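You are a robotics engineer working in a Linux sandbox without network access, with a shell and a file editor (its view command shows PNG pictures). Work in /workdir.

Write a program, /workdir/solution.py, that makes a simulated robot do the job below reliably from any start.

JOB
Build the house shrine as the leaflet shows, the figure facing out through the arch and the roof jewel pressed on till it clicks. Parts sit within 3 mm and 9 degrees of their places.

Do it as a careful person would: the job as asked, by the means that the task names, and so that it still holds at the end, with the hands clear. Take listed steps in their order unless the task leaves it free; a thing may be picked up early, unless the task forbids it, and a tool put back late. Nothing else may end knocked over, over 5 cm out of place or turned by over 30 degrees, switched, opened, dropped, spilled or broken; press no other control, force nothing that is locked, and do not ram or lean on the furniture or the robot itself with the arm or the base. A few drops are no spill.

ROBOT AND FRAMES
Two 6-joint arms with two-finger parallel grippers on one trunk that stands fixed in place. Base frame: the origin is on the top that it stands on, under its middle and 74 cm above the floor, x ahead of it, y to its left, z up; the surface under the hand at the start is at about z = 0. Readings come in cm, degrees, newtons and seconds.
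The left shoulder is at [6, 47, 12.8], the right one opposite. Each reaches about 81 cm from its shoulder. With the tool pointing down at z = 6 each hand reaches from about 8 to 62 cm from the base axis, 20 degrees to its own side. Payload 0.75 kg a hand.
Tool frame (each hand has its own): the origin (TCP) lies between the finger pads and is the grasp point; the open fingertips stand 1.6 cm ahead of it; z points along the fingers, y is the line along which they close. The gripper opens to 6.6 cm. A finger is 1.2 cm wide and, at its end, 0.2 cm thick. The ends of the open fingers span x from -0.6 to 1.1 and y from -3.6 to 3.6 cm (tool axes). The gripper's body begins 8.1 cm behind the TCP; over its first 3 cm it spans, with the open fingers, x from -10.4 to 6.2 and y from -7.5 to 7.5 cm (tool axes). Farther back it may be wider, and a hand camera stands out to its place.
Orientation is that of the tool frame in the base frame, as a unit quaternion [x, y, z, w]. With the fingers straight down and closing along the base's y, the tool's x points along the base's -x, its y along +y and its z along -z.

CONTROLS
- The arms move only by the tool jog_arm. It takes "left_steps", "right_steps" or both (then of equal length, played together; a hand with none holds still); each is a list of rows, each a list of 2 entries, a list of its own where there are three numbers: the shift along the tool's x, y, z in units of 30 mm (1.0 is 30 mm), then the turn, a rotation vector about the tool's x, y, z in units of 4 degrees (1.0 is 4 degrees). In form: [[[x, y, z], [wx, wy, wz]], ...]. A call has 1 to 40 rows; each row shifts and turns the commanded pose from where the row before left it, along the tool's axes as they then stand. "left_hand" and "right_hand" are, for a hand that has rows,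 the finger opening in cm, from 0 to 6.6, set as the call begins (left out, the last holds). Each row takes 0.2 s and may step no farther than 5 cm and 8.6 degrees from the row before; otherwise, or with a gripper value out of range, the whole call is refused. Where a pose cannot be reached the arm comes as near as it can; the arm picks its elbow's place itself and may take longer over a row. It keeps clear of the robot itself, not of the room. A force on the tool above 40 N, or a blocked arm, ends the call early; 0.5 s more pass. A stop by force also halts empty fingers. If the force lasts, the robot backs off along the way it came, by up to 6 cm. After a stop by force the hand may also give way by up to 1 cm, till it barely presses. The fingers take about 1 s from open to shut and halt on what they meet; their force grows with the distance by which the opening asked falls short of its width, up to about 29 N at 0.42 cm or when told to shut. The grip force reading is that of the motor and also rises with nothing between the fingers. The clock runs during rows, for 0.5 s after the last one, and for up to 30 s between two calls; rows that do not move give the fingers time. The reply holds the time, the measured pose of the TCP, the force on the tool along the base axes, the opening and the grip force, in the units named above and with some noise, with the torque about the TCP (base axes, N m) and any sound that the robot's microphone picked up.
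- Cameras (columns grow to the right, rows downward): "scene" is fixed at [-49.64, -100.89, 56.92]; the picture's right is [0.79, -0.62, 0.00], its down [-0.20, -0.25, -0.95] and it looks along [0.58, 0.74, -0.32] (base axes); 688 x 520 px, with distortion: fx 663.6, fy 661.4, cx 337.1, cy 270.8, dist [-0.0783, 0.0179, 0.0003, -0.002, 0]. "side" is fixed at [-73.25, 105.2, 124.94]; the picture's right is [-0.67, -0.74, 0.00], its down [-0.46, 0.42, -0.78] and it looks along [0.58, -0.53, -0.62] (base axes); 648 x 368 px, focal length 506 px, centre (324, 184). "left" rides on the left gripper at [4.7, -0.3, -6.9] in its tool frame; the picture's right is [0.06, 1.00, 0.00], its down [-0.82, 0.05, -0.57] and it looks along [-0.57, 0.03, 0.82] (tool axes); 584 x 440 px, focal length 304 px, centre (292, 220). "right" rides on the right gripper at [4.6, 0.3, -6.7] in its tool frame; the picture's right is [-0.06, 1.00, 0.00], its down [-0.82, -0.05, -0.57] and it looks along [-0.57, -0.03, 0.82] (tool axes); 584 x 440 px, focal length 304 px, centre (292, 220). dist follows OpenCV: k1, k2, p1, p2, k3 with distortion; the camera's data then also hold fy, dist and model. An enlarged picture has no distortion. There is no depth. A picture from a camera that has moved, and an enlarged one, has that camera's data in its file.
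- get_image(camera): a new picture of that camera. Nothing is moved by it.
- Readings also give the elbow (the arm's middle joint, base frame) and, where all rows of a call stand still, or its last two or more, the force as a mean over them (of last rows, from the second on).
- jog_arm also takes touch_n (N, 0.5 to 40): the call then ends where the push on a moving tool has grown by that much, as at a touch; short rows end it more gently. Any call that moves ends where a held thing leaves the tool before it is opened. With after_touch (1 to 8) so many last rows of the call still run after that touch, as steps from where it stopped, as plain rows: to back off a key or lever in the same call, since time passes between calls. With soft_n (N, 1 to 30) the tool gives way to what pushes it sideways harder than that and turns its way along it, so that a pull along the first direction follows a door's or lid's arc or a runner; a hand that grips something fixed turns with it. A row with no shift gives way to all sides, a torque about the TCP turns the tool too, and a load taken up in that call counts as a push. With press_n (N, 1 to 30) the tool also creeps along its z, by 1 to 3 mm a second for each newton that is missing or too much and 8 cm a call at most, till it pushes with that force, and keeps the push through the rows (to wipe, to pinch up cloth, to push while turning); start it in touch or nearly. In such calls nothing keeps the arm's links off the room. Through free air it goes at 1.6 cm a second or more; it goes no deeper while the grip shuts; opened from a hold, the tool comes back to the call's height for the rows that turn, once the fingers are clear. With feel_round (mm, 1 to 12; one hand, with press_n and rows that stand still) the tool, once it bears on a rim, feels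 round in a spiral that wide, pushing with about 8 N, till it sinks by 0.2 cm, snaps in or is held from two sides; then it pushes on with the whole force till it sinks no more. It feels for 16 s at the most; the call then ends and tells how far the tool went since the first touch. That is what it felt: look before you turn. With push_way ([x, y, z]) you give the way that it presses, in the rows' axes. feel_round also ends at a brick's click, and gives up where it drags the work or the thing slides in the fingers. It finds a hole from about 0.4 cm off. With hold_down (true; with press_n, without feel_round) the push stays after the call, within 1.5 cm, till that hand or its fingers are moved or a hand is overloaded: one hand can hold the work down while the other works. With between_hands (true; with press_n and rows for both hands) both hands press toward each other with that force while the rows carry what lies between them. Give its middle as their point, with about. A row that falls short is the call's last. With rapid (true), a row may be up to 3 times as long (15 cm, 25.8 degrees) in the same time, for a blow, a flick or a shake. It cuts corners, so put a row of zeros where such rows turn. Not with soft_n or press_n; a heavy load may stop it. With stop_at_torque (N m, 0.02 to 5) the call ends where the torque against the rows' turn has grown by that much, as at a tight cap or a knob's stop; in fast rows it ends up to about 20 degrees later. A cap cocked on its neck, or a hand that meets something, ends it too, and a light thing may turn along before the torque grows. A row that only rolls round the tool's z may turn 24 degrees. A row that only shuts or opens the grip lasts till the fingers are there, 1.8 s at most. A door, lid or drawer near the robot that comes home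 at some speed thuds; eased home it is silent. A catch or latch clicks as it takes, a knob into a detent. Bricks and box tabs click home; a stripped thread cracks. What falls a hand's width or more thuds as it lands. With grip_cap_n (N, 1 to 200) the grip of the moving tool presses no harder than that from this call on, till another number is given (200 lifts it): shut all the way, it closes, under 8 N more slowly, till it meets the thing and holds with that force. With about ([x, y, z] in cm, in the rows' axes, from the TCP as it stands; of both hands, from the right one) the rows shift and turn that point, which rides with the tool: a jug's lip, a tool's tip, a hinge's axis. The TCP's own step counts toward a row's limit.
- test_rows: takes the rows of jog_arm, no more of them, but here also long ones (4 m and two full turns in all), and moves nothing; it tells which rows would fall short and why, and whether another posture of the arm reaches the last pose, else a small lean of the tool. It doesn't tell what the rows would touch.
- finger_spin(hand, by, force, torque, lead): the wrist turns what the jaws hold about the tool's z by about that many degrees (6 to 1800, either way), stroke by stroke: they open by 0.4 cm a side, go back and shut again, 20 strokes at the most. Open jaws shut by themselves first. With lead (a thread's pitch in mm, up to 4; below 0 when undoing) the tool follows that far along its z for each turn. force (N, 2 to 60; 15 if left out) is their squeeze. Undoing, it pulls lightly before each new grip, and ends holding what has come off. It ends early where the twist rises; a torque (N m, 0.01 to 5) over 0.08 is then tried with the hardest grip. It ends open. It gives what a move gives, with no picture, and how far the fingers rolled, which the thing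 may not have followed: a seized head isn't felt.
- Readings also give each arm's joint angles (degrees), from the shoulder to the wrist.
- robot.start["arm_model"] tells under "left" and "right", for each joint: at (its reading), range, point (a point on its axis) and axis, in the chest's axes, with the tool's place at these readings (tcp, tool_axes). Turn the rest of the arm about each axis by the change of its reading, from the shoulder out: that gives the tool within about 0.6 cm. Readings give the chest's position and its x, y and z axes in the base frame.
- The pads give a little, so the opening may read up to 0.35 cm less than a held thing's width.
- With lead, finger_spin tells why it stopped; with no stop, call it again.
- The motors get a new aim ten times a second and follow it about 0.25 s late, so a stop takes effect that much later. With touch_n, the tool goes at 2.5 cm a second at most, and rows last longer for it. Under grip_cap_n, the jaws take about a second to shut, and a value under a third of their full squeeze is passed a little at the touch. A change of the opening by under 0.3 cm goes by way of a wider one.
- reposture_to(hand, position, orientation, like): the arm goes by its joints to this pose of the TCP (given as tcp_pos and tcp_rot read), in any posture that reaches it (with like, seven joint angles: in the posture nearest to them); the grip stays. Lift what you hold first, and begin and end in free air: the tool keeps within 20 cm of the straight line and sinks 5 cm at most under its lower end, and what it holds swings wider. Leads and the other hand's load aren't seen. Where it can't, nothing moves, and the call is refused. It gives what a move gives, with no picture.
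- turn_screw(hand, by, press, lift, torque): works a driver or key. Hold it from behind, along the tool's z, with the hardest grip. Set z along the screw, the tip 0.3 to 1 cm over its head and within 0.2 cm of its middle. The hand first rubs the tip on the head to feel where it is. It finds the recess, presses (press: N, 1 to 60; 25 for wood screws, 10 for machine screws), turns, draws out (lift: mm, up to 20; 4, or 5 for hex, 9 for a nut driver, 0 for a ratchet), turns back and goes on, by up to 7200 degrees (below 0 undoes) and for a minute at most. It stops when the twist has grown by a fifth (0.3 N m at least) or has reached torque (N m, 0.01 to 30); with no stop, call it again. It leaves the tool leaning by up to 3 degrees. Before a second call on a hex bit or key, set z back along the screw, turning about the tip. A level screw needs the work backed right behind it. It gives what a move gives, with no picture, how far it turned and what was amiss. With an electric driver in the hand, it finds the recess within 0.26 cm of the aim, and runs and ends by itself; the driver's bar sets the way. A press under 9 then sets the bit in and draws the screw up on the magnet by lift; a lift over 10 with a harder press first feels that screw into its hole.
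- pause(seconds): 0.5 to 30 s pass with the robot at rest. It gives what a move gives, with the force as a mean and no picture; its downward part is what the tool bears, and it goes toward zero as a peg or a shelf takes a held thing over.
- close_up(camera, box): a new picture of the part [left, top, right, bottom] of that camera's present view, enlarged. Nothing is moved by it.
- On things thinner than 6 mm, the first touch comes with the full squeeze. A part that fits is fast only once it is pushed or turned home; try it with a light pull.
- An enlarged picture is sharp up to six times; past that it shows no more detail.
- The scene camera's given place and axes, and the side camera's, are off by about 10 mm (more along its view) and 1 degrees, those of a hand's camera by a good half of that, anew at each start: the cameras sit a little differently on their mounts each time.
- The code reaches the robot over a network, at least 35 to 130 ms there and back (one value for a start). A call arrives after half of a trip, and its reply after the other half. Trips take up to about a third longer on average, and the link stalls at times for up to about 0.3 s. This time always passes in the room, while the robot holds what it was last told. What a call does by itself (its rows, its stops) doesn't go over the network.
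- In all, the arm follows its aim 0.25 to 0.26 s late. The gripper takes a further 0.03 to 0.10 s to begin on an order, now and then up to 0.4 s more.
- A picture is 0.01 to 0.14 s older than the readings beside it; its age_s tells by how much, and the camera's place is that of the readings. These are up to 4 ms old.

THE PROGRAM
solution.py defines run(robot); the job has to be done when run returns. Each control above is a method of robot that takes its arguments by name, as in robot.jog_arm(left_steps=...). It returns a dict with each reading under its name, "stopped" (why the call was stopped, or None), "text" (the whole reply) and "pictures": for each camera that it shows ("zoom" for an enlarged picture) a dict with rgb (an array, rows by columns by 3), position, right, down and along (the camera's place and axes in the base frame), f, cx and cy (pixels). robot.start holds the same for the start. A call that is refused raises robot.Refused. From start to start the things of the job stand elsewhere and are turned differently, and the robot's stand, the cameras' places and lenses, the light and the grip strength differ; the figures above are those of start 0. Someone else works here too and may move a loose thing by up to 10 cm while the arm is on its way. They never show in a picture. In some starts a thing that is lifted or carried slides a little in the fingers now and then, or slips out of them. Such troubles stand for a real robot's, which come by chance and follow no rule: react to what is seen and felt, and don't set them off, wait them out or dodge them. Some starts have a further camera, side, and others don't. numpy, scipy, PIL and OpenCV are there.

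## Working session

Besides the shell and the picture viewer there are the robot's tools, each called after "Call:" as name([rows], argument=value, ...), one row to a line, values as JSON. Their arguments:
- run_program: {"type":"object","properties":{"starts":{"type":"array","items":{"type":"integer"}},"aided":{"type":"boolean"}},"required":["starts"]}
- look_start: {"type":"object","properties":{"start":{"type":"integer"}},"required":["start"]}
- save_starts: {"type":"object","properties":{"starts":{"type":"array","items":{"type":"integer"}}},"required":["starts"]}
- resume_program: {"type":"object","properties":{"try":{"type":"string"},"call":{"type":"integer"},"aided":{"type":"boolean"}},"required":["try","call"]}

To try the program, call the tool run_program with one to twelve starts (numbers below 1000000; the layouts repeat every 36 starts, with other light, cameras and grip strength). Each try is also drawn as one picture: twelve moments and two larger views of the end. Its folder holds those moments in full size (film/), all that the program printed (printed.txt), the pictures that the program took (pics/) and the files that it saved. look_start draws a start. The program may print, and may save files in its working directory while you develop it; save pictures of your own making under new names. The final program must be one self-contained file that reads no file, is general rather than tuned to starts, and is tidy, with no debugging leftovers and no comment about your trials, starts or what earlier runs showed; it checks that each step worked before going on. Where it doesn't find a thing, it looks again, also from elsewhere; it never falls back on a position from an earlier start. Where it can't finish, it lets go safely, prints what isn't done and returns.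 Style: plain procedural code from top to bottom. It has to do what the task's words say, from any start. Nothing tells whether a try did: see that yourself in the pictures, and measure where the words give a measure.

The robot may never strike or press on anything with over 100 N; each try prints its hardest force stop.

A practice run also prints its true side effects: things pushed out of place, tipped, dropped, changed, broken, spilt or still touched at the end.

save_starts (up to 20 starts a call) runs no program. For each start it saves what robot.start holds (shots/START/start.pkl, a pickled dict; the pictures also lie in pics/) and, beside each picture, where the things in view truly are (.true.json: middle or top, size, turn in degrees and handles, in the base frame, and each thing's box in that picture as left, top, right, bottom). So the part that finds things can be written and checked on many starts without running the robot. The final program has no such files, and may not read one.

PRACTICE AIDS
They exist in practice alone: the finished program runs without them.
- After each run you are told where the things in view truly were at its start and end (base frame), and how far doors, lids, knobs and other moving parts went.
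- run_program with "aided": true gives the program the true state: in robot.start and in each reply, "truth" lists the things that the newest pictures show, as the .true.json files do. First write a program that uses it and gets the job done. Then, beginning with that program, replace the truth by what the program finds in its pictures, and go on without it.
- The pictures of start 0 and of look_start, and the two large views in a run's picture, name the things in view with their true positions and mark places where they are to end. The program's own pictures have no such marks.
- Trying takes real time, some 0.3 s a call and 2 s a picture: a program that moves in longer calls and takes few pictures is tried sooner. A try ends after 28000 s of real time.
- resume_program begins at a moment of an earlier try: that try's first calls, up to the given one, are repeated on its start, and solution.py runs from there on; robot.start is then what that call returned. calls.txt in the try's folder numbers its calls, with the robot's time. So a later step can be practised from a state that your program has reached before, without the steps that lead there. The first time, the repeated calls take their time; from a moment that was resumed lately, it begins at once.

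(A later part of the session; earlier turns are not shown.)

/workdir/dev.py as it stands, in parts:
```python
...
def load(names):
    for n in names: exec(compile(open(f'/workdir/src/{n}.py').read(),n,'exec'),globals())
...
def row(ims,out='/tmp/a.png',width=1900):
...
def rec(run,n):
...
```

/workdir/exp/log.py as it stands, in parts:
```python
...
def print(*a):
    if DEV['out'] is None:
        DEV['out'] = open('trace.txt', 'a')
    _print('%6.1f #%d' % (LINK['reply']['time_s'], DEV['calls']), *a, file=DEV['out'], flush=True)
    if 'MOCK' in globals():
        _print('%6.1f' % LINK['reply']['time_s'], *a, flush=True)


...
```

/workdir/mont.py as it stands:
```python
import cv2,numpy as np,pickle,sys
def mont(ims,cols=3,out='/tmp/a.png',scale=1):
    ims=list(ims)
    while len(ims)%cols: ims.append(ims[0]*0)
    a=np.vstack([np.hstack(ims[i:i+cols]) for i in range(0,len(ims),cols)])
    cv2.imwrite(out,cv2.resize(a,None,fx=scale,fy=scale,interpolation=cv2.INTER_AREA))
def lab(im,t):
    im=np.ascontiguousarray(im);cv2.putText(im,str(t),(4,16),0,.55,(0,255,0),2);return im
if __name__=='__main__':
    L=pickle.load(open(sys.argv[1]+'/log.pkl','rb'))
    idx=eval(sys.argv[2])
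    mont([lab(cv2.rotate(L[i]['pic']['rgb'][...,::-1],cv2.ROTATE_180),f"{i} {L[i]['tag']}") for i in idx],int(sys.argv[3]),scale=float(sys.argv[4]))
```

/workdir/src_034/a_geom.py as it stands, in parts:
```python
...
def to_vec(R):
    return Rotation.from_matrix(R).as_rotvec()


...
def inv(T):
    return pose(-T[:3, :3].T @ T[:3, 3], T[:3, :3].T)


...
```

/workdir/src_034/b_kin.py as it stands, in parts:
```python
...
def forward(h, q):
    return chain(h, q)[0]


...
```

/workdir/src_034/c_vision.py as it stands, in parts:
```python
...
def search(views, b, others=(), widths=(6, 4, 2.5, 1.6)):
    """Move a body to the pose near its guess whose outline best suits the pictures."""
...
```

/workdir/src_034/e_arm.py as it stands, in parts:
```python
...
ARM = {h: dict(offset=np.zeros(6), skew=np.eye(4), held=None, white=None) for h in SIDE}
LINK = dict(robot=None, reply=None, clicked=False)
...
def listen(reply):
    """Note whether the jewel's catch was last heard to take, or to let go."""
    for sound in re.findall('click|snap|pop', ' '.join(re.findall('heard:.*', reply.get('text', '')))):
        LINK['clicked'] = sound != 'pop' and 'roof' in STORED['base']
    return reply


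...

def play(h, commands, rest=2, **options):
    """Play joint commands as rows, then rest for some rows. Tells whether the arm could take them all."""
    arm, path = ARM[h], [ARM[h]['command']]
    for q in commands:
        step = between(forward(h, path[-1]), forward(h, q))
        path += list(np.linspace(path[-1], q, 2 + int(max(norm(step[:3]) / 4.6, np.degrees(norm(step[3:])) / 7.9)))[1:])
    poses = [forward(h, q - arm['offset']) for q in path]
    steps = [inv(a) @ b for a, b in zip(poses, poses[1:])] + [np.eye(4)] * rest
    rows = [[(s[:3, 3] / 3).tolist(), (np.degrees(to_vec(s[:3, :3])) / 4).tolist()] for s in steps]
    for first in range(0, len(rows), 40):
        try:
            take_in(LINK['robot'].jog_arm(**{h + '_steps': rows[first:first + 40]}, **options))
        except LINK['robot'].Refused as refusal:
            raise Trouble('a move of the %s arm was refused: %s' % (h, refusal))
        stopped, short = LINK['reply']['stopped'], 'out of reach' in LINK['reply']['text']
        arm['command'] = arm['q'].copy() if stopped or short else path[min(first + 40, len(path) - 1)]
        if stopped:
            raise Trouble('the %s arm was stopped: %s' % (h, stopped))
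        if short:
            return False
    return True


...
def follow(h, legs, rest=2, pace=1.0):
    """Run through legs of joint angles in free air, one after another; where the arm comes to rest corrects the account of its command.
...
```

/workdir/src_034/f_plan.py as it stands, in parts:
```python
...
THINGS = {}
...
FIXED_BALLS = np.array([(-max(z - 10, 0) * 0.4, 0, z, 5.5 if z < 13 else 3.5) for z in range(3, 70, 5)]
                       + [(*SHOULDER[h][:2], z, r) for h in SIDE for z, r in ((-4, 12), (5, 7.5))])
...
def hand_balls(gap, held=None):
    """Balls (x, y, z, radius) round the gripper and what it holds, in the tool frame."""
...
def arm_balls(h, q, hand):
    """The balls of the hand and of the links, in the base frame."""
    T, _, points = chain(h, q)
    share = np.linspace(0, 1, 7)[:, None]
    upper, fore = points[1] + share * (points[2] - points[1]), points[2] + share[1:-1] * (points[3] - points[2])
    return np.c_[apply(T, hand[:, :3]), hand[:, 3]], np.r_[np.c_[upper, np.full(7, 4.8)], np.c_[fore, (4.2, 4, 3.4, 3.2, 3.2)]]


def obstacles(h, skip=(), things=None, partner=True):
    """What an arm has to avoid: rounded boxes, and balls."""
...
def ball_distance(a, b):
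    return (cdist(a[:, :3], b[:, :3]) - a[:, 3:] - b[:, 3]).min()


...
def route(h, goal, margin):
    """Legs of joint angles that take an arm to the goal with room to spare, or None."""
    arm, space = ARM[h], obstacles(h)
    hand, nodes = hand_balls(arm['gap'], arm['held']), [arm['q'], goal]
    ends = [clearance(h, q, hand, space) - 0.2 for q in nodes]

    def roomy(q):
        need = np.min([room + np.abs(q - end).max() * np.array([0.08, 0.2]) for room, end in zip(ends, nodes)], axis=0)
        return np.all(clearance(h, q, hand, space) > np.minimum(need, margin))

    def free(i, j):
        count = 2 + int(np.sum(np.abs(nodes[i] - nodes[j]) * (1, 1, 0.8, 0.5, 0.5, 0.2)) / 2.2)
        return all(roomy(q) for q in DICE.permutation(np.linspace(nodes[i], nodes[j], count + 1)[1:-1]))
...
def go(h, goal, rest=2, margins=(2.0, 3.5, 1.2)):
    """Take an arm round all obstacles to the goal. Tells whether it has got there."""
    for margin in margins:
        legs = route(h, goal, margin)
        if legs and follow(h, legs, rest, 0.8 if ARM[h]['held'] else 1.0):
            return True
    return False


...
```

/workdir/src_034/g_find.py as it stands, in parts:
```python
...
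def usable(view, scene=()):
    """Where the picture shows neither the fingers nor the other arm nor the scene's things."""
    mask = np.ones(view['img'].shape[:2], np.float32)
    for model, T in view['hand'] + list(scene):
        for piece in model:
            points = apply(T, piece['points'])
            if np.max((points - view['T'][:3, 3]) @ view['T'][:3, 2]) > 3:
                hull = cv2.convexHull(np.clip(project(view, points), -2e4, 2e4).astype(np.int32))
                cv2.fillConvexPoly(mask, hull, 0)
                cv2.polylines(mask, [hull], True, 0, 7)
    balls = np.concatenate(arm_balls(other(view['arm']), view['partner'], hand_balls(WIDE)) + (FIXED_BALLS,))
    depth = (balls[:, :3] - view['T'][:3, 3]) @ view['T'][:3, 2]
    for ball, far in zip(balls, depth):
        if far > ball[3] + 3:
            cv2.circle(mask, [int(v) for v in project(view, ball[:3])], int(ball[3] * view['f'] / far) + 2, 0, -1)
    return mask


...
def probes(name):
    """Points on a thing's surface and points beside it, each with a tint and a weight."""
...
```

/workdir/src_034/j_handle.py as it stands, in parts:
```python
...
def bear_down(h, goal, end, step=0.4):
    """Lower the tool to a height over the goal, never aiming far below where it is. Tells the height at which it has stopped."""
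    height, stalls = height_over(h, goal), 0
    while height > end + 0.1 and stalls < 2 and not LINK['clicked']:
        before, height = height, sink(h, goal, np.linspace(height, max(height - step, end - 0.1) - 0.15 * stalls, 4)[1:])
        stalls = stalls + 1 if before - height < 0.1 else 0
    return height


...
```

```bash
cd /workdir && cat src/a_geom.py src/b_kin.py; cat mock.py | head -150
```

```text
import re
from collections import namedtuple
from itertools import product

import cv2
import numpy as np
from scipy.linalg import block_diag
from scipy.sparse.csgraph import dijkstra
from scipy.spatial import ConvexHull
from scipy.spatial.distance import cdist
from scipy.spatial.transform import Rotation


# ---------------------------------------------------------------- poses (4x4, cm)

def pose(p=(0, 0, 0), R=None):
    T = np.eye(4)
    T[:3, 3] = p
    if R is not None:
        T[:3, :3] = R
    return T


def rot(axis, degrees):
    return Rotation.from_euler(axis, degrees, degrees=True).as_matrix()


def from_vec(v):
    return cv2.Rodrigues(np.asarray(v, float))[0]


def to_vec(R):
    return Rotation.from_matrix(R).as_rotvec()


def flat(x, y, z=0.0, yaw=0.0):
    return pose((x, y, z), rot('z', yaw))


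def inv(T):
    return pose(-T[:3, :3].T @ T[:3, 3], T[:3, :3].T)


def apply(T, points):
    return np.asarray(points, float) @ T[:3, :3].T + T[:3, 3]


def nudge(T, step):
    """The pose shifted by step[:3] and turned about its origin by step[3:] (outer axes)."""
    return pose(T[:3, 3] + step[:3], from_vec(step[3:]) @ T[:3, :3])


def moved(T, shift):
    return pose(shift) @ T


def raised(T, height):
    return moved(T, (0, 0, height))


def between(A, B):
    """The step that nudges A onto B."""
    return np.r_[B[:3, 3] - A[:3, 3], to_vec(B[:3, :3] @ A[:3, :3].T)]


def yaw_of(T):
    return np.degrees(np.arctan2(T[1, 0] - T[0, 1], T[0, 0] + T[1, 1]))


def level(T):
    return flat(T[0, 3], T[1, 3], 0, yaw_of(T))


def lean_of(T):
    return np.degrees(np.arccos(np.clip(T[2, 2], -1, 1)))


def wrap(degrees, period=360.0):
    return (degrees + period / 2) % period - period / 2


def unit(v):
    v = np.asarray(v, float)
    return v / (np.linalg.norm(v, axis=-1, keepdims=True) + 1e-12)


def norm(v):
    return float(np.linalg.norm(v))


# ---------------------------------------------------------------- convex solids

def solid(points, stuff, creases=True):
    """A convex piece of one material: its planes, and its edges with the faces beside them."""
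    points = np.asarray(points, float)
    hull = ConvexHull(points)
    planes, face = np.unique(np.round(hull.equations, 5) + 0.0, axis=0, return_inverse=True)
    face = face.ravel()
    edges = []
    for i, triangle in enumerate(hull.simplices):
        for k, j in enumerate(hull.neighbors[i]):
            if i < j and planes[face[i], :3] @ planes[face[j], :3] < 0.9999:
                edges.append((triangle[(k + 1) % 3], triangle[(k + 2) % 3], face[i], face[j]))
    edges = np.array(edges)
    bend = np.sum(planes[edges[:, 2], :3] * planes[edges[:, 3], :3], axis=1)
    return dict(points=points, planes=planes, edges=edges, stuff=stuff, sharp=(bend < 0.6) & creases, round=False)


def stack(levels, stuff, x=0.0, y=0.0, creases=True):
    """A rectangular piece from its (half width, half depth, height) levels."""
    return solid([(x + i * a, y + j * b, z) for a, b, z in levels for i in (-1, 1) for j in (-1, 1)], stuff, creases)


def box(a, b, z0, z1, stuff, x=0.0, y=0.0, creases=True):
    return stack([(a, b, z0), (a, b, z1)], stuff, x, y, creases)


def turned(profile, stuff, x=0.0, y=0.0, squash=1.0, creases=False):
    """A round piece from its (radius, height) profile."""
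    angles = np.arange(24) * np.pi / 12
    points = [(x + r * np.cos(a), y + squash * r * np.sin(a), z) for r, z in profile for a in angles]
    return dict(solid(points, stuff, creases), round=(x, y, squash) == (0, 0, 1))


def sheet(outline, half, stuff, creases=True):
    """A plate in the x-z plane from the right half of its outline."""
    return solid([(i * x, j * half, z) for x, z in outline for i in (-1, 1) for j in (-1, 1)], stuff, creases)


def joined(parts):
    """One model from several, each with its pose."""
    return [dict(piece, points=apply(T, piece['points']), planes=piece['planes'] @ inv(T), round=False) for model, T in parts for piece in model]


# ---------------------------------------------------------------- arm kinematics (degrees)

SIDE = dict(left=1.0, right=-1.0)
SHOULDER = {h: np.array([6.0, 47.0 * s, 12.8]) for h, s in SIDE.items()}
UPPER, CRANK, FORE, HAND = 30.0, 5.955, 30.0, 19.98
JOINTS = [0, 1, 3, 4, 5, 6]
LOWEST = np.array([-170, -95, 26, -170, 12, -171.0])
HIGHEST = np.array([170, 66, 165, 170, 122, 171.0])


def turn_y(a):
    c, s = np.cos(a), np.sin(a)
    return np.array([[c, 0, s], [0, 1, 0], [-s, 0, c]])


def turn_z(a):
    c, s = np.cos(a), np.sin(a)
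    return np.array([[c, -s, 0], [s, c, 0], [0, 0, 1]])


def chain(h, q):
    """The tool's pose, and each joint's axis and a point on it."""
    a, sign = np.radians(q), -SIDE[h]
    R0 = turn_z(sign * a[0])
    R1 = R0 @ turn_y(a[1])
    R2 = R1 @ turn_y(a[2])
    R3 = R2 @ turn_z(sign * a[3])
    R4 = R3 @ turn_y(a[4])
    elbow = SHOULDER[h] + R1 @ (CRANK, 0, UPPER)
    wrist = elbow + R2[:, 2] * FORE
    axes = np.array([sign * R0[:, 2], R0[:, 1], R0[:, 1], sign * R2[:, 2], R3[:, 1], sign * R4[:, 2]])
    points = np.array([SHOULDER[h], SHOULDER[h], elbow, wrist, wrist, wrist])
    return pose(wrist + R4[:, 2] * HAND, R4 @ turn_z(sign * a[5])), axes, points


def forward(h, q):
    return chain(h, q)[0]


def jacobian(h, q):
    """The tool's shift (cm) and turn (radians) for one degree of each joint."""
    T, axes, points = chain(h, q)
    return np.radians(np.vstack([np.cross(axes, T[:3, 3] - points).T, axes.T]))


def inverse(h, T):
    """Joint angles for a tool pose, or for an array of them; the elbow comes out straight where a pose is too far."""
    x, y, z = np.moveaxis(T[..., :3, 3] - HAND * T[..., :3, 2] - SHOULDER[h], -1, 0)
    upper, crank, sign = np.hypot(UPPER, CRANK), np.arctan2(CRANK, UPPER), -SIDE[h]
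    bend = np.arccos(np.clip((x * x + y * y + z * z - upper ** 2 - FORE ** 2) / (2 * upper * FORE), -1, 1))
    lift = np.arctan2(np.hypot(x, y), z) - np.arctan2(FORE * np.sin(bend), upper + FORE * np.cos(bend))
    waist, (a, b, c) = np.arctan2(y, x), np.moveaxis(T[..., :3, :3], (-2, -1), (0, 1))
    a, b = np.cos(waist) * a + np.sin(waist) * b, np.cos(waist) * b - np.sin(waist) * a
    a, c = np.cos(lift + bend) * a - np.sin(lift + bend) * c, np.sin(lift + bend) * a + np.cos(lift + bend) * c
    return np.degrees(np.stack([sign * waist, lift - crank, bend + crank, sign * np.arctan2(b[2], a[2]),
                                np.arccos(np.clip(c[2], -1, 1)), sign * np.arctan2(c[1], -c[0])], -1))


def aim(yaw, tilt=0.0):
    """Fingers down, the camera facing yaw; tilt swings the fingertips that way."""
    return turn_z(np.radians(yaw)) @ turn_y(np.radians(180.0 - tilt))
"""kinematic stand-in for the robot: python mock.py LAYOUT [exp]"""
import sys,time,types,numpy as np,cv2
import layouts as W
from layouts import *
rng=np.random.default_rng(5)
class Mock:
    class Refused(Exception): pass
    def __init__(s,n):
        layout(n);s.T={k:T.copy() for k,T in THINGS.items()};s.t=0;s.calls=0;s.pics=0;s.cpu=0
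        for k in s.T:
            if k!='leaflet': s.T[k]=flat(*s.T[k][:2,3],0,yaw_of(s.T[k]))
        for o,parts in STORED0.items():
            for k,P in parts.items(): s.T[k]=s.T[o]@P
        s.a={}
        for h in SIDE:
            T=pose((33,12*SIDE[h],23),aim(0));q=inverse(h,T)
            s.a[h]=dict(q=q,cmd=T,gap=6.6,held=None,off=rng.normal(size=6)*(.4,.5,.5,1.5,2,2),mount=nudge(MOUNT0[h],rng.normal(size=6)*(.2,.2,.4,.005,.005,.005)))
        s.worst={}
        s.start=dict(s.reply(),pictures={h:s.picture(h) for h in SIDE})
    def tool(s,h): return forward(h,s.a[h]['q']+s.a[h]['off'])
    def reply(s,stopped=None,text=''):
        r=dict(stopped=stopped,text=text,time_s=round(s.t,1))
        for h,a in s.a.items():
            T=forward(h,a['q']);r.update({h+'_tcp_pos':np.round(T[:3,3],2).tolist(),h+'_tcp_rot':np.round(Rotation.from_matrix(T[:3,:3]).as_quat(),3).tolist(),h+'_finger_gap':a['gap'],h+'_gripper_force':0,h+'_ft_force':[0,0,0]})
        return r
    def seat(s,name,P):
        L=inv(s.T['base'])@P
        return min([S for n,S in SEATS.items() if kind_of(n)==kind_of(name)],key=lambda S:norm((S-L)[:2,3]),default=pose((0,0,99)))
    def floor(s,name,P):
        if name=='base': return 0
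        L=inv(s.T['base'])@P
        if abs(L[0,3])>7.5 or abs(L[1,3])>9.8: return 0
        S=s.seat(name,P);d=GRIPS[kind_of(name)].depth
        if norm(L[:2,3]-S[:2,3])>1.5: return 0
        off=(L-S)[:2,3]
        if name in PANELS: off=np.array([max(abs((inv(S)@L@pose((x,0,0)))[1,3]) for x in (-3.8,3.8))*2,(inv(S)@L)[0,3]*.7])
        return S[2,3] if norm(off)<.15 or P[2,3]<S[2,3]+d-.15 else S[2,3]+d
    def jog_arm(s,**k):
        t0=time.process_time();s.calls+=1;text=''
        for h,a in s.a.items():
            rows=k.get(h+'_steps')
            if not rows: continue
            assert len(rows)<=40
            if h+'_hand' in k:
                g=k[h+'_hand'];T=s.tool(h)
                if g==0 and not a['held']:
                    a['gap']=0.
                    for n,P in s.T.items():
                        G=GRIPS.get(kind_of(n))
                        if G:
                            p=apply(inv(P)@T,PINCH)-(0,2.7*(n=='base'),G.tip)
                            if norm(p)<1.0:
                                print('   [mock] grasp',n,np.round(p,2));y=apply(inv(T)@P,(0,2.7*(n=='base'),G.tip))[1]
                                a['held']=(n,pose((0,-y,0))@inv(T)@P);a['gap']=G.width-.1
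                elif g>0:
                    if a['held']:
                        n=a['held'][0];P=s.T[n];a['held']=None;S=s.T['base']@s.seat(n,P)
                        if norm(P[:3,3]-S[:3,3])<2:
                            print('   [mock] release',n,np.round(between(S,nearest_turn(n,P,S))*DEG,2));s.T[n]=flat(*S[:3,3],yaw_of(P))
                        else: print('   [mock] put down',n,np.round(P[:3,3],2));s.T[n]=level(P)
                    a['gap']=g
            for sh,tu in rows:
                if norm(sh)*3>5 or norm(tu)*4>8.6: raise s.Refused(f'row too long {sh} {tu}')
                a['cmd']=a['cmd']@pose(np.array(sh)*3,from_vec(np.radians(np.array(tu)*4)))
                c=inverse(h,a['cmd'])
                if norm(between(forward(h,c),a['cmd']))>.05: print('   [mock] UNREACHABLE');a['cmd']=forward(h,c)
                band=np.array([.2,.6,.5,.2,.3,.15])*(1+.12*rng.normal(size=6))
                a['q']=c+np.clip(a['q']-c,-band,band);s.t+=.2
                if a['held']:
                    n,I=a['held'];P=s.tool(h)@I;f=s.floor(n,P)
                    if n=='jewel' and f>15 and P[2,3]<f-.2: text='heard: snap'
                    if P[2,3]<f: a['q']=inverse(h,raised(s.tool(h),f-P[2,3]))-a['off']
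                    s.T[n]=s.tool(h)@I
                o=other(h);ARM[o].update(q=s.a[o]['q']+s.a[o]['off'],gap=s.a[o]['gap'],held=s.a[o]['held'])
                c=clearance(h,a['q']+a['off'],hand_balls(a['gap']),obstacles(h,[a['held'][0]] if a['held'] else [],s.T))[0]
                if c<-.05 and s.worst.get(s.calls,0)>c:
                    s.worst[s.calls]=c;f,l=arm_balls(h,a['q']+a['off'],hand_balls(a['gap']));B=np.r_[f,l[7:]]
                    print('   [mock] near',round(c,2),np.round(s.tool(h)[:3,3],1),[(n,int(np.argmin(d)),len(f),round(d.min(),1)) for n in s.T for d in [box_distance(B[:,:3],obstacles(h,things={n:s.T[n]},partner=False))-B[:,3]] if d.min()<0],round(ball_distance(B,obstacles(h)['balls']),1))
            if s.calls in s.worst: print('   [mock] COLLISION',h,s.calls,round(s.worst[s.calls],2),np.round(s.tool(h)[:3,3],1))
        s.t+=.6;s.cpu+=time.process_time()-t0
        return s.reply(text=text)
    def picture(s,h,box=None):
        t0=time.process_time();s.pics+=1
        f,c=304.,np.array([292.,220.])
        if box is not None:
            k=584/(box[2]-box[0]);f*=k;c=(c-box[:2])*k
        v=dict(T=s.tool(h)@s.a[h]['mount'],f=f,c=c)
        d=rays(v,np.stack(np.meshgrid(np.arange(584)+.5,np.arange(440)+.5),-1)).astype(np.float32)
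        depth=np.full((440,584),1e3,np.float32);img=np.zeros((440,584,3),np.float32)+COLOURS['table']
        for model,T in [(SHAPES[kind_of(n)],T) for n,T in s.T.items()]+[(fingers(a['gap']),s.tool(g)) for g,a in s.a.items()]:
            eye=apply(inv(T),v['T'][:3,3])
            for piece in model:
                P=apply(T,piece['points'])
                if ((P-v['T'][:3,3])@v['T'][:3,2]).max()<.5: continue
                uv=project(v,P);(x0,y0),(x1,y1)=np.clip([uv.min(0),uv.max(0)+1],0,(584,440)).astype(int)
                if x1<=x0 or y1<=y0: continue
                N=piece['planes'][:,:3]@T[:3,:3].T;rate=d[y0:y1,x0:x1]@N.T.astype(np.float32)
                t=np.float32(-(piece['planes'][:,:3]@eye+piece['planes'][:,3]))/np.where(abs(rate)<1e-9,1e-9,rate)
                en=np.where(rate<0,t,-1e9);first=en.max(2)
                hit=(first<np.where(rate>=0,t,1e9).min(2))&(first>0)&(first<depth[y0:y1,x0:x1])
                depth[y0:y1,x0:x1][hit]=first[hit]
                img[y0:y1,x0:x1][hit]=np.outer(.85+.2*N[en.argmax(2)[hit]]@np.array([.5,.3,.8]),COLOURS[piece['stuff']])
        img=np.clip(cv2.GaussianBlur(img,(0,0),.8)+rng.normal(size=img.shape)*2,0,255).astype(np.uint8)
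        R=forward(h,s.a[h]['q'])@MOUNT0[h];s.cpu+=time.process_time()-t0
        return dict(rgb=img,position=R[:3,3],right=R[:3,0],down=R[:3,1],along=R[:3,2],f=f,cx=c[0],cy=c[1])
    def get_image(s,camera): s.calls+=1;return dict(s.reply(),pictures={camera:s.picture(camera)})
    def close_up(s,camera,box): s.calls+=1;return dict(s.reply(),pictures={'zoom':s.picture(camera,np.array(box))})
if __name__=='__main__':
    n=int(sys.argv[1]);M=Mock(n);G={'MOCK':M}
    for f in sorted(glob.glob('/workdir/src/*.py'))+sys.argv[2:]: exec(compile(open(f).read(),f,'exec'),G)
    os.makedirs(f'/tmp/mock_start{n}',exist_ok=True);os.chdir(f'/tmp/mock_start{n}')
    try: G['run'](M)
    finally: print('sim',M.t,'calls',M.calls,'pics',M.pics,'cpu',time.process_time()-M.cpu,'mock cpu',M.cpu)
```

```bash
cd /workdir && grep -H "sight.*False" runs/029*/trace.txt runs/034*/trace.txt runs/025*/trace.txt | cut -c1-200; grep -H "LOW\|FAILED" runs/034*/trace.txt | cut -c1-170; cat > verify.py <<'E'
"""python verify.py RUN: last ceiling and jewel gauges of each start"""
from dev import *
import sys
ims=[]
for d in sorted(glob.glob('runs/%s_start*'%sys.argv[1])):
    run=os.path.basename(d)
    for kind in ('ceiling','lid','jewel'):
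        f=sorted(glob.glob(d+'/rec/*_gauge_%s.pkl'%kind))
        if not f: continue
        R=rec(run,int(os.path.basename(f[-1])[:3]))
        v=R['views'][-1 if kind!='jewel' else 0]
        im=cv2.resize(v['img'][...,::-1],None,fx=.53,fy=.53,interpolation=cv2.INTER_AREA);cv2.putText(im,run[9:],(3,16),0,.6,(0,255,0),2);ims.append(im)
row(ims)
E
python verify.py 034
```

```text
runs/029_start1051/trace.txt:1756.6 #801   sight 113 jewel left False share 0.00 suits 0.00 [ 0.  0.  0. -0.  0.  0.]
runs/029_start1054/trace.txt: 520.6 #200   sight 24 lotus left False share 0.00 suits 0.00 [ 0. -0. -0.  0. -0. -0.]
runs/029_start1058/trace.txt:1635.7 #776   sight 106 ceiling left False share 0.07 suits 0.04 [ 0.49  0.87  0.03 -0.02  0.01  0.83]
runs/034_start2046/trace.txt:1474.6 #784   sight 115 ceiling left False share 0.04 suits 0.01 [ 0.31 -0.16 -0.01 -0.01  0.01 -0.1 ]
runs/025_start1012/trace.txt:1696.5 #778   sight 108 ceiling left False share 0.00 suits 0.00 [0. 0. 0. 0. 0. 0.]
runs/025_start1017/trace.txt: 348.7 #116   sight 14 figure right False share 0.37 suits 0.27 [ 0.64  0.91 -0.01 -0.05 -0.01  0.46]
runs/034_start2027/trace.txt: 369.4 #164   gauge 20 halo ++ LOW 0.28 [0.22 0.39] moved [ 0.37 -0.06 -0.   -0.15 -1.65 -0.05] off [ 0.03  0.16  0.32  0.37 -0.61  0.08] sd 
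```

View /tmp/a.png

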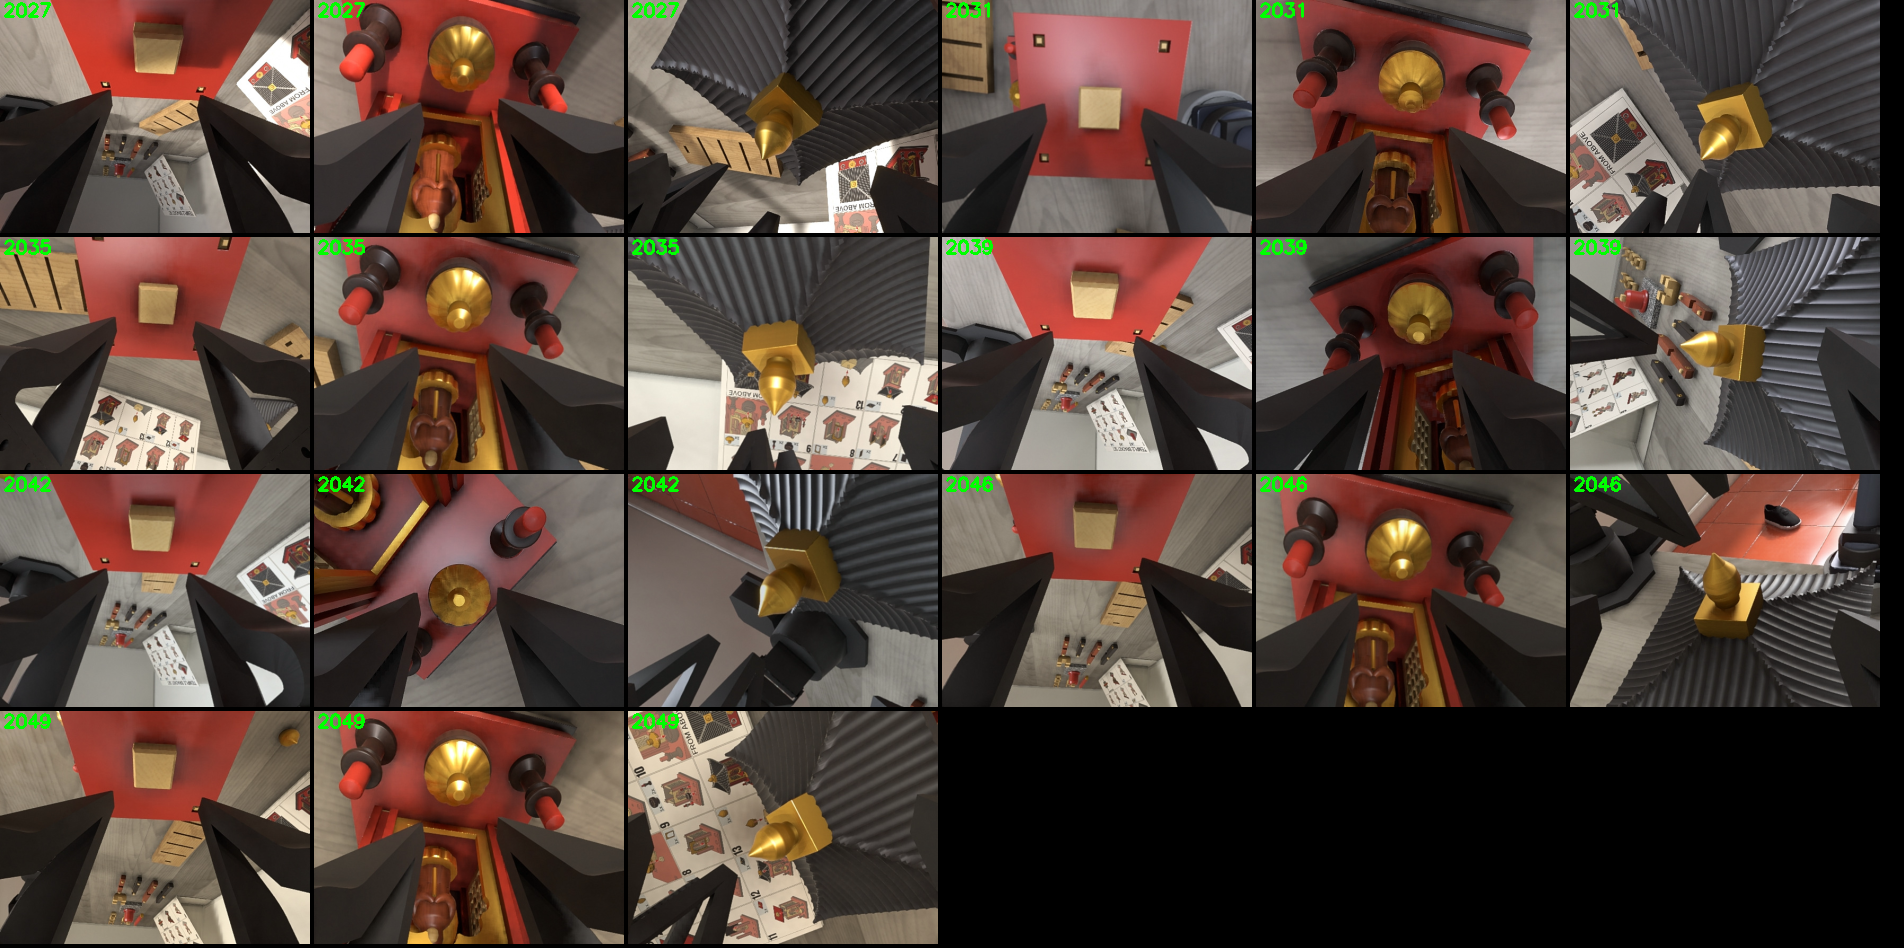

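```bash
cd /workdir && grep -n "test_rows" exp/*.py | cut -c1-220; grep -rl "test_rows" runs/*/calls.txt | head -5; d=$(grep -rl "test_rows" runs/*/calls.txt | tail -1); cut -c1-400 $(dirname $d)/printed.txt | head -20
```

```text
exp/tr1.py:19:        r = robot.test_rows(right_steps=rows(ps))
exp/tr1.py:22:    r = robot.test_rows(right_steps=rows(ps))
exp/tr2.py:14:            text = robot.test_rows(**{h + '_steps': rows})['text']
exp/tr3.py:14:            text = robot.test_rows(**{h + '_steps': rows})['text']
runs/026_start0/calls.txt
runs/027_start0/calls.txt
runs/028_start0/calls.txt
350
```

```bash
cd /workdir && cat exp/tr3.py; cut -c1-500 runs/026_start0/printed.txt | head -12; ls runs/028_start0 runs/027_start0
```

```text
def run(robot):
    import pickle, time
    connect(robot)
    ROOM['floor'] = 15
    park('right'); park('left')
    L = []
    rng = np.random.default_rng(3)
    def test(h, qs, kind):
        poses = [forward(h, q) for q in [ARM[h]['command']] + list(qs)]
        rows = [[(s[:3, 3] / 3).tolist(), (np.degrees(to_vec(s[:3, :3])) / 4).tolist()] for s in [inv(a) @ b for a, b in zip(poses, poses[1:])]]
        try:
            text = robot.test_rows(**{h + '_steps': rows})['text']
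        except robot.Refused as e:
            text = 'refused ' + str(e)
        L.append(dict(h=h, qs=np.array(qs), kind=kind, text=text, partner=ARM[other(h)]['q'].copy(), gap=ARM[other(h)]['gap']))
    h = 'left'
    for p, yaw, tilt, gap in (((25, 0, 19), 60, 0, 1), ((22, 3, 19), 0, 12, 3), ((28, 2, 19), 150, 0, 1), ((24, -2, 20), -100, 0, 4), ((26, 4, 22), 80, 24, 1)):
        set_gap('right', gap)
        go('right', inverse('right', pose(p, aim(yaw, tilt))))
        q0, space, hand = ARM[h]['command'], obstacles(h), hand_balls(6.6)
        mate = np.concatenate(arm_balls('right', ARM['right']['q'], hand_balls(gap)))
        for n in range(70):
            for _ in range(5000):
                q = rng.uniform((30, -40, 30, -80, 15, -120), (100, 60, 140, 80, 120, 120))
                f, k = arm_balls(h, q, hand)
                if forward(h, q)[2, 3] > 5 and ball_distance(np.r_[f, k[7:]], mate) < -3 and ball_distance(np.r_[f, k[7:]], FIXED_BALLS) > 3:
                    break
            line = np.linspace(q0, q, 200)
            d = np.array([ball_distance(np.concatenate(arm_balls(h, a, hand)), mate) for a in line])
            i, j = np.argmax(d < 11), np.argmax(d < -3)
            test(h, list(np.linspace(q0, line[i], 7)[1:-1]) + list(np.linspace(line[i], line[j], 34)), 'mate')
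    pickle.dump(L, open('log.pkl', 'wb'))
    print(len(L))
time_s: 2.9
left_tcp_pos: [33.01, 12.76, 21.68]
left_tcp_rot: [0.001, 1.0, 0.005, -0.005]
left_ft_force: [0.2, -1.6, 0.8]
left_wrist_torque: [0.05, 0.06, 0.0]
left_finger_gap: 6.62
left_gripper_force: 0.1
left_joint angles: [51.7, 15.9, 0.0, 71.0, 0.1, 94.0, 51.6]
left_elbow: [14.8, 36.3, 39.98]
right_tcp_pos: [22.07, -33.07, 28.06]
right_tcp_rot: [-0.299, 0.954, 0.002, 0.002]
right_ft_force: [2.2, 1.8, 2.0]
runs/027_start0:
calls.txt
film.png
log.pkl
out.txt
printed.txt
solution.py

runs/028_start0:
calls.txt
film.png
log.pkl
printed.txt
solution.py
```

```bash
cd /workdir && cat > t.py <<'E'
from dev import *
L=pickle.load(open('runs/028_start0/log.pkl','rb'))
print(L[0]['text'][-700:]);print('---')
L2=pickle.load(open('runs/027_start0/log.pkl','rb'))
import collections
c=collections.Counter(re.sub(r'[-\d.]+','#',l['text'].split('\n')[-1])[:160] for l in L+L2)
for k,v in c.most_common(12): print(v,k)
ok=[l for l in L2 if 'short' not in l['text']]
print(len(ok));print(ok[0]['text'][-500:] if ok else '')
ds=[]
for l in L:
    m=re.search(r'row[s]? (\d+)',l['text'])
    if not m or 'other arm' not in l['text']: continue
    q=l['qs'][int(m.group(1))-1]
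    mate=np.concatenate(arm_balls('right',l['partner'],hand_balls(l['gap'])))
    ds.append(ball_distance(np.concatenate(arm_balls('left',q,hand_balls(6.6))),mate))
print(np.percentile(ds,[0,5,25,50,75,90,95,99,100]))
E
python t.py
```

```text
every row is in reach
---
391 every row is in reach
49 left hand would fall short: row #, #, #, #, #, # (row #: the arm would meet the other arm; short by # cm and # degrees; no clear posture reaches the last pose f
34 left hand would fall short: row #, #, #, #, #, #, # (row #: the arm would meet the other arm; short by # cm and # degrees; no clear posture reaches the last pos
33 left hand would fall short: row #, #, #, #, # (row #: the arm would meet the other arm; short by # cm and # degrees; no clear posture reaches the last pose from
29 left hand would fall short: row #, #, #, # (row #: the arm would meet the other arm; short by # cm and # degrees; no clear posture reaches the last pose from he
29 right hand would fall short: row #, #, #, #, #, #, #, #, #, #, # (row #: the arm would meet the robot's body; short by # cm and # degrees; no clear posture reac
23 left hand would fall short: row #, #, # (row #: the arm would meet the other arm; short by # cm and # degrees; no clear posture reaches the last pose from here;
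22 right hand would fall short: row #, #, #, #, #, #, #, #, # (row #: the arm would meet the robot's body; short by # cm and # degrees; no clear posture reaches th
21 right hand would fall short: row #, #, #, #, #, #, # (row #: the arm would meet the robot's body; short by # cm and # degrees; no clear posture reaches the last
20 right hand would fall short: row #, #, #, #, #, #, #, #, #, #, #, #, #, # (row #: the arm would meet the robot's body; short by # cm and # degrees; no clear pos
19 right hand would fall short: row #, #, #, #, #, #, #, # (row #: the arm would meet the robot's body; short by # cm and # degrees; no clear posture reaches the l
18 left hand would fall short: row #, #, #, #, #, #, #, # (row #: the arm would meet the other arm; short by # cm and # degrees; no clear posture reaches the last 
291
every row is in reach
[-3.2  -2.81 -2.18 -1.52 -0.78 -0.34 -0.07  0.28  1.36]
```

```bash
cd /workdir && python - <<'E'
def edit(p, pairs):
    s=open(p).read()
    for a,b in pairs:
        assert s.count(a)==1,(p,a,s.count(a))
        s=s.replace(a,b)
    open(p,'w').write(s)
edit('src/e_arm.py',[
('''def play(h, commands, rest=2, **options):''','''def as_rows(h, path):
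    """The rows that lead through joint commands."""
    poses = [forward(h, q - ARM[h]['offset']) for q in path]
    steps = [inv(a) @ b for a, b in zip(poses, poses[1:])]
    return [[(s[:3, 3] / 3).tolist(), (np.degrees(to_vec(s[:3, :3])) / 4).tolist()] for s in steps]


def permitted(h, legs):
    """Whether the robot's own check finds the legs of a way clear of itself."""
    corners = np.array([ARM[h]['command']] + [leg[-1] for leg in legs])
    along = np.r_[0, np.cumsum(np.abs(np.diff(corners, axis=0)).max(1) + 0.01)]
    at = np.linspace(0, along[-1], 2 + min(int(along[-1] / 4), 39))
    rows = as_rows(h, np.array([np.interp(at, along, joint) for joint in corners.T]).T)
    try:
        return 'would meet' not in listen(LINK['robot'].test_rows(**{h + '_steps': rows}))['text']
    except LINK['robot'].Refused:
        return True


def play(h, commands, rest=2, **options):'''),
('''    poses = [forward(h, q - arm['offset']) for q in path]
    steps = [inv(a) @ b for a, b in zip(poses, poses[1:])] + [np.eye(4)] * rest
    rows = [[(s[:3, 3] / 3).tolist(), (np.degrees(to_vec(s[:3, :3])) / 4).tolist()] for s in steps]
''','''    rows = as_rows(h, path) + [[[0.0] * 3] * 2] * rest
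''')])
edit('src/f_plan.py',[
('''    arm, space = ARM[h], obstacles(h)
    hand, nodes''','''    arm, space = ARM[h], obstacles(h)
    space['balls'][len(FIXED_BALLS):, 3] += max(2 * margin - 4, 0)
    hand, nodes'''),
('''        if legs and follow(h''','''        if legs and permitted(h, legs) and follow(h''')])
edit('src/j_handle.py',[
('''        stalls = stalls + 1 if before - height < 0.1 else 0
''','''        stalls = stalls + 1 + (LINK['reply'][h + '_ft_force'][2] > 14) if before - height < 0.1 else 0
''')])
E
cat > t.py <<'E'
from dev import *
R=rec('034_start2036',41);S=pickle.loads(R['state']);print(S['LOST'],ARM['left']['origin'][:3,3],THINGS['holder'][:3,3])
for k in ('post','candlestick','figure','jewel','plain','halo','lid'):
    p,t,w=probes(k);print(k,len(p),np.bincount(t),np.sum(np.maximum(w,0)))
E
python t.py; grep -n "class\|def \|test_rows" plan.py
```

```text
{'post 3': array([19.9 , 27.94,  0.  ])} [19.51 25.24  1.01] [18.02 27.25  0.01]
post 179 [131  48] 1.2075275762030657
candlestick 238 [108   0 130] 1.3473547843797622
figure 210 [135  75] 1.1908928312889264
jewel 132 [  0 132] 1.0
plain 137 [  0   0 137] 1.0
halo 137 [  0 137] 0.9999999999999999
lid 134 [  0 134] 0.9999999999999999
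8:def note(*a): OUT.append(' '.join(str(x) for x in a))
9:def play_(h,commands,rest=2,**o):
22:def gauge_(name,views,guess,doubt,held,least,yaws=(0,)):
27:def examine_(name,T):
31:def press_(h,f): LINK['clicked']=ARM[h]['held'][0]=='jewel'
33:def feed_(h,seat): glide(h,goal_of(h,seat),.7);return True
36:    def observe_(h,name,T,stay,move,give=1.): return []
38:def wrap_(name,f):
40:def face_(inner,h,*a,**k):
45:def go_(inner,h,*a,**k):
50:def grasp_(inner,name,target,rise):
57:def aside_(inner,name,site):
60:def site_(inner,*a):
```

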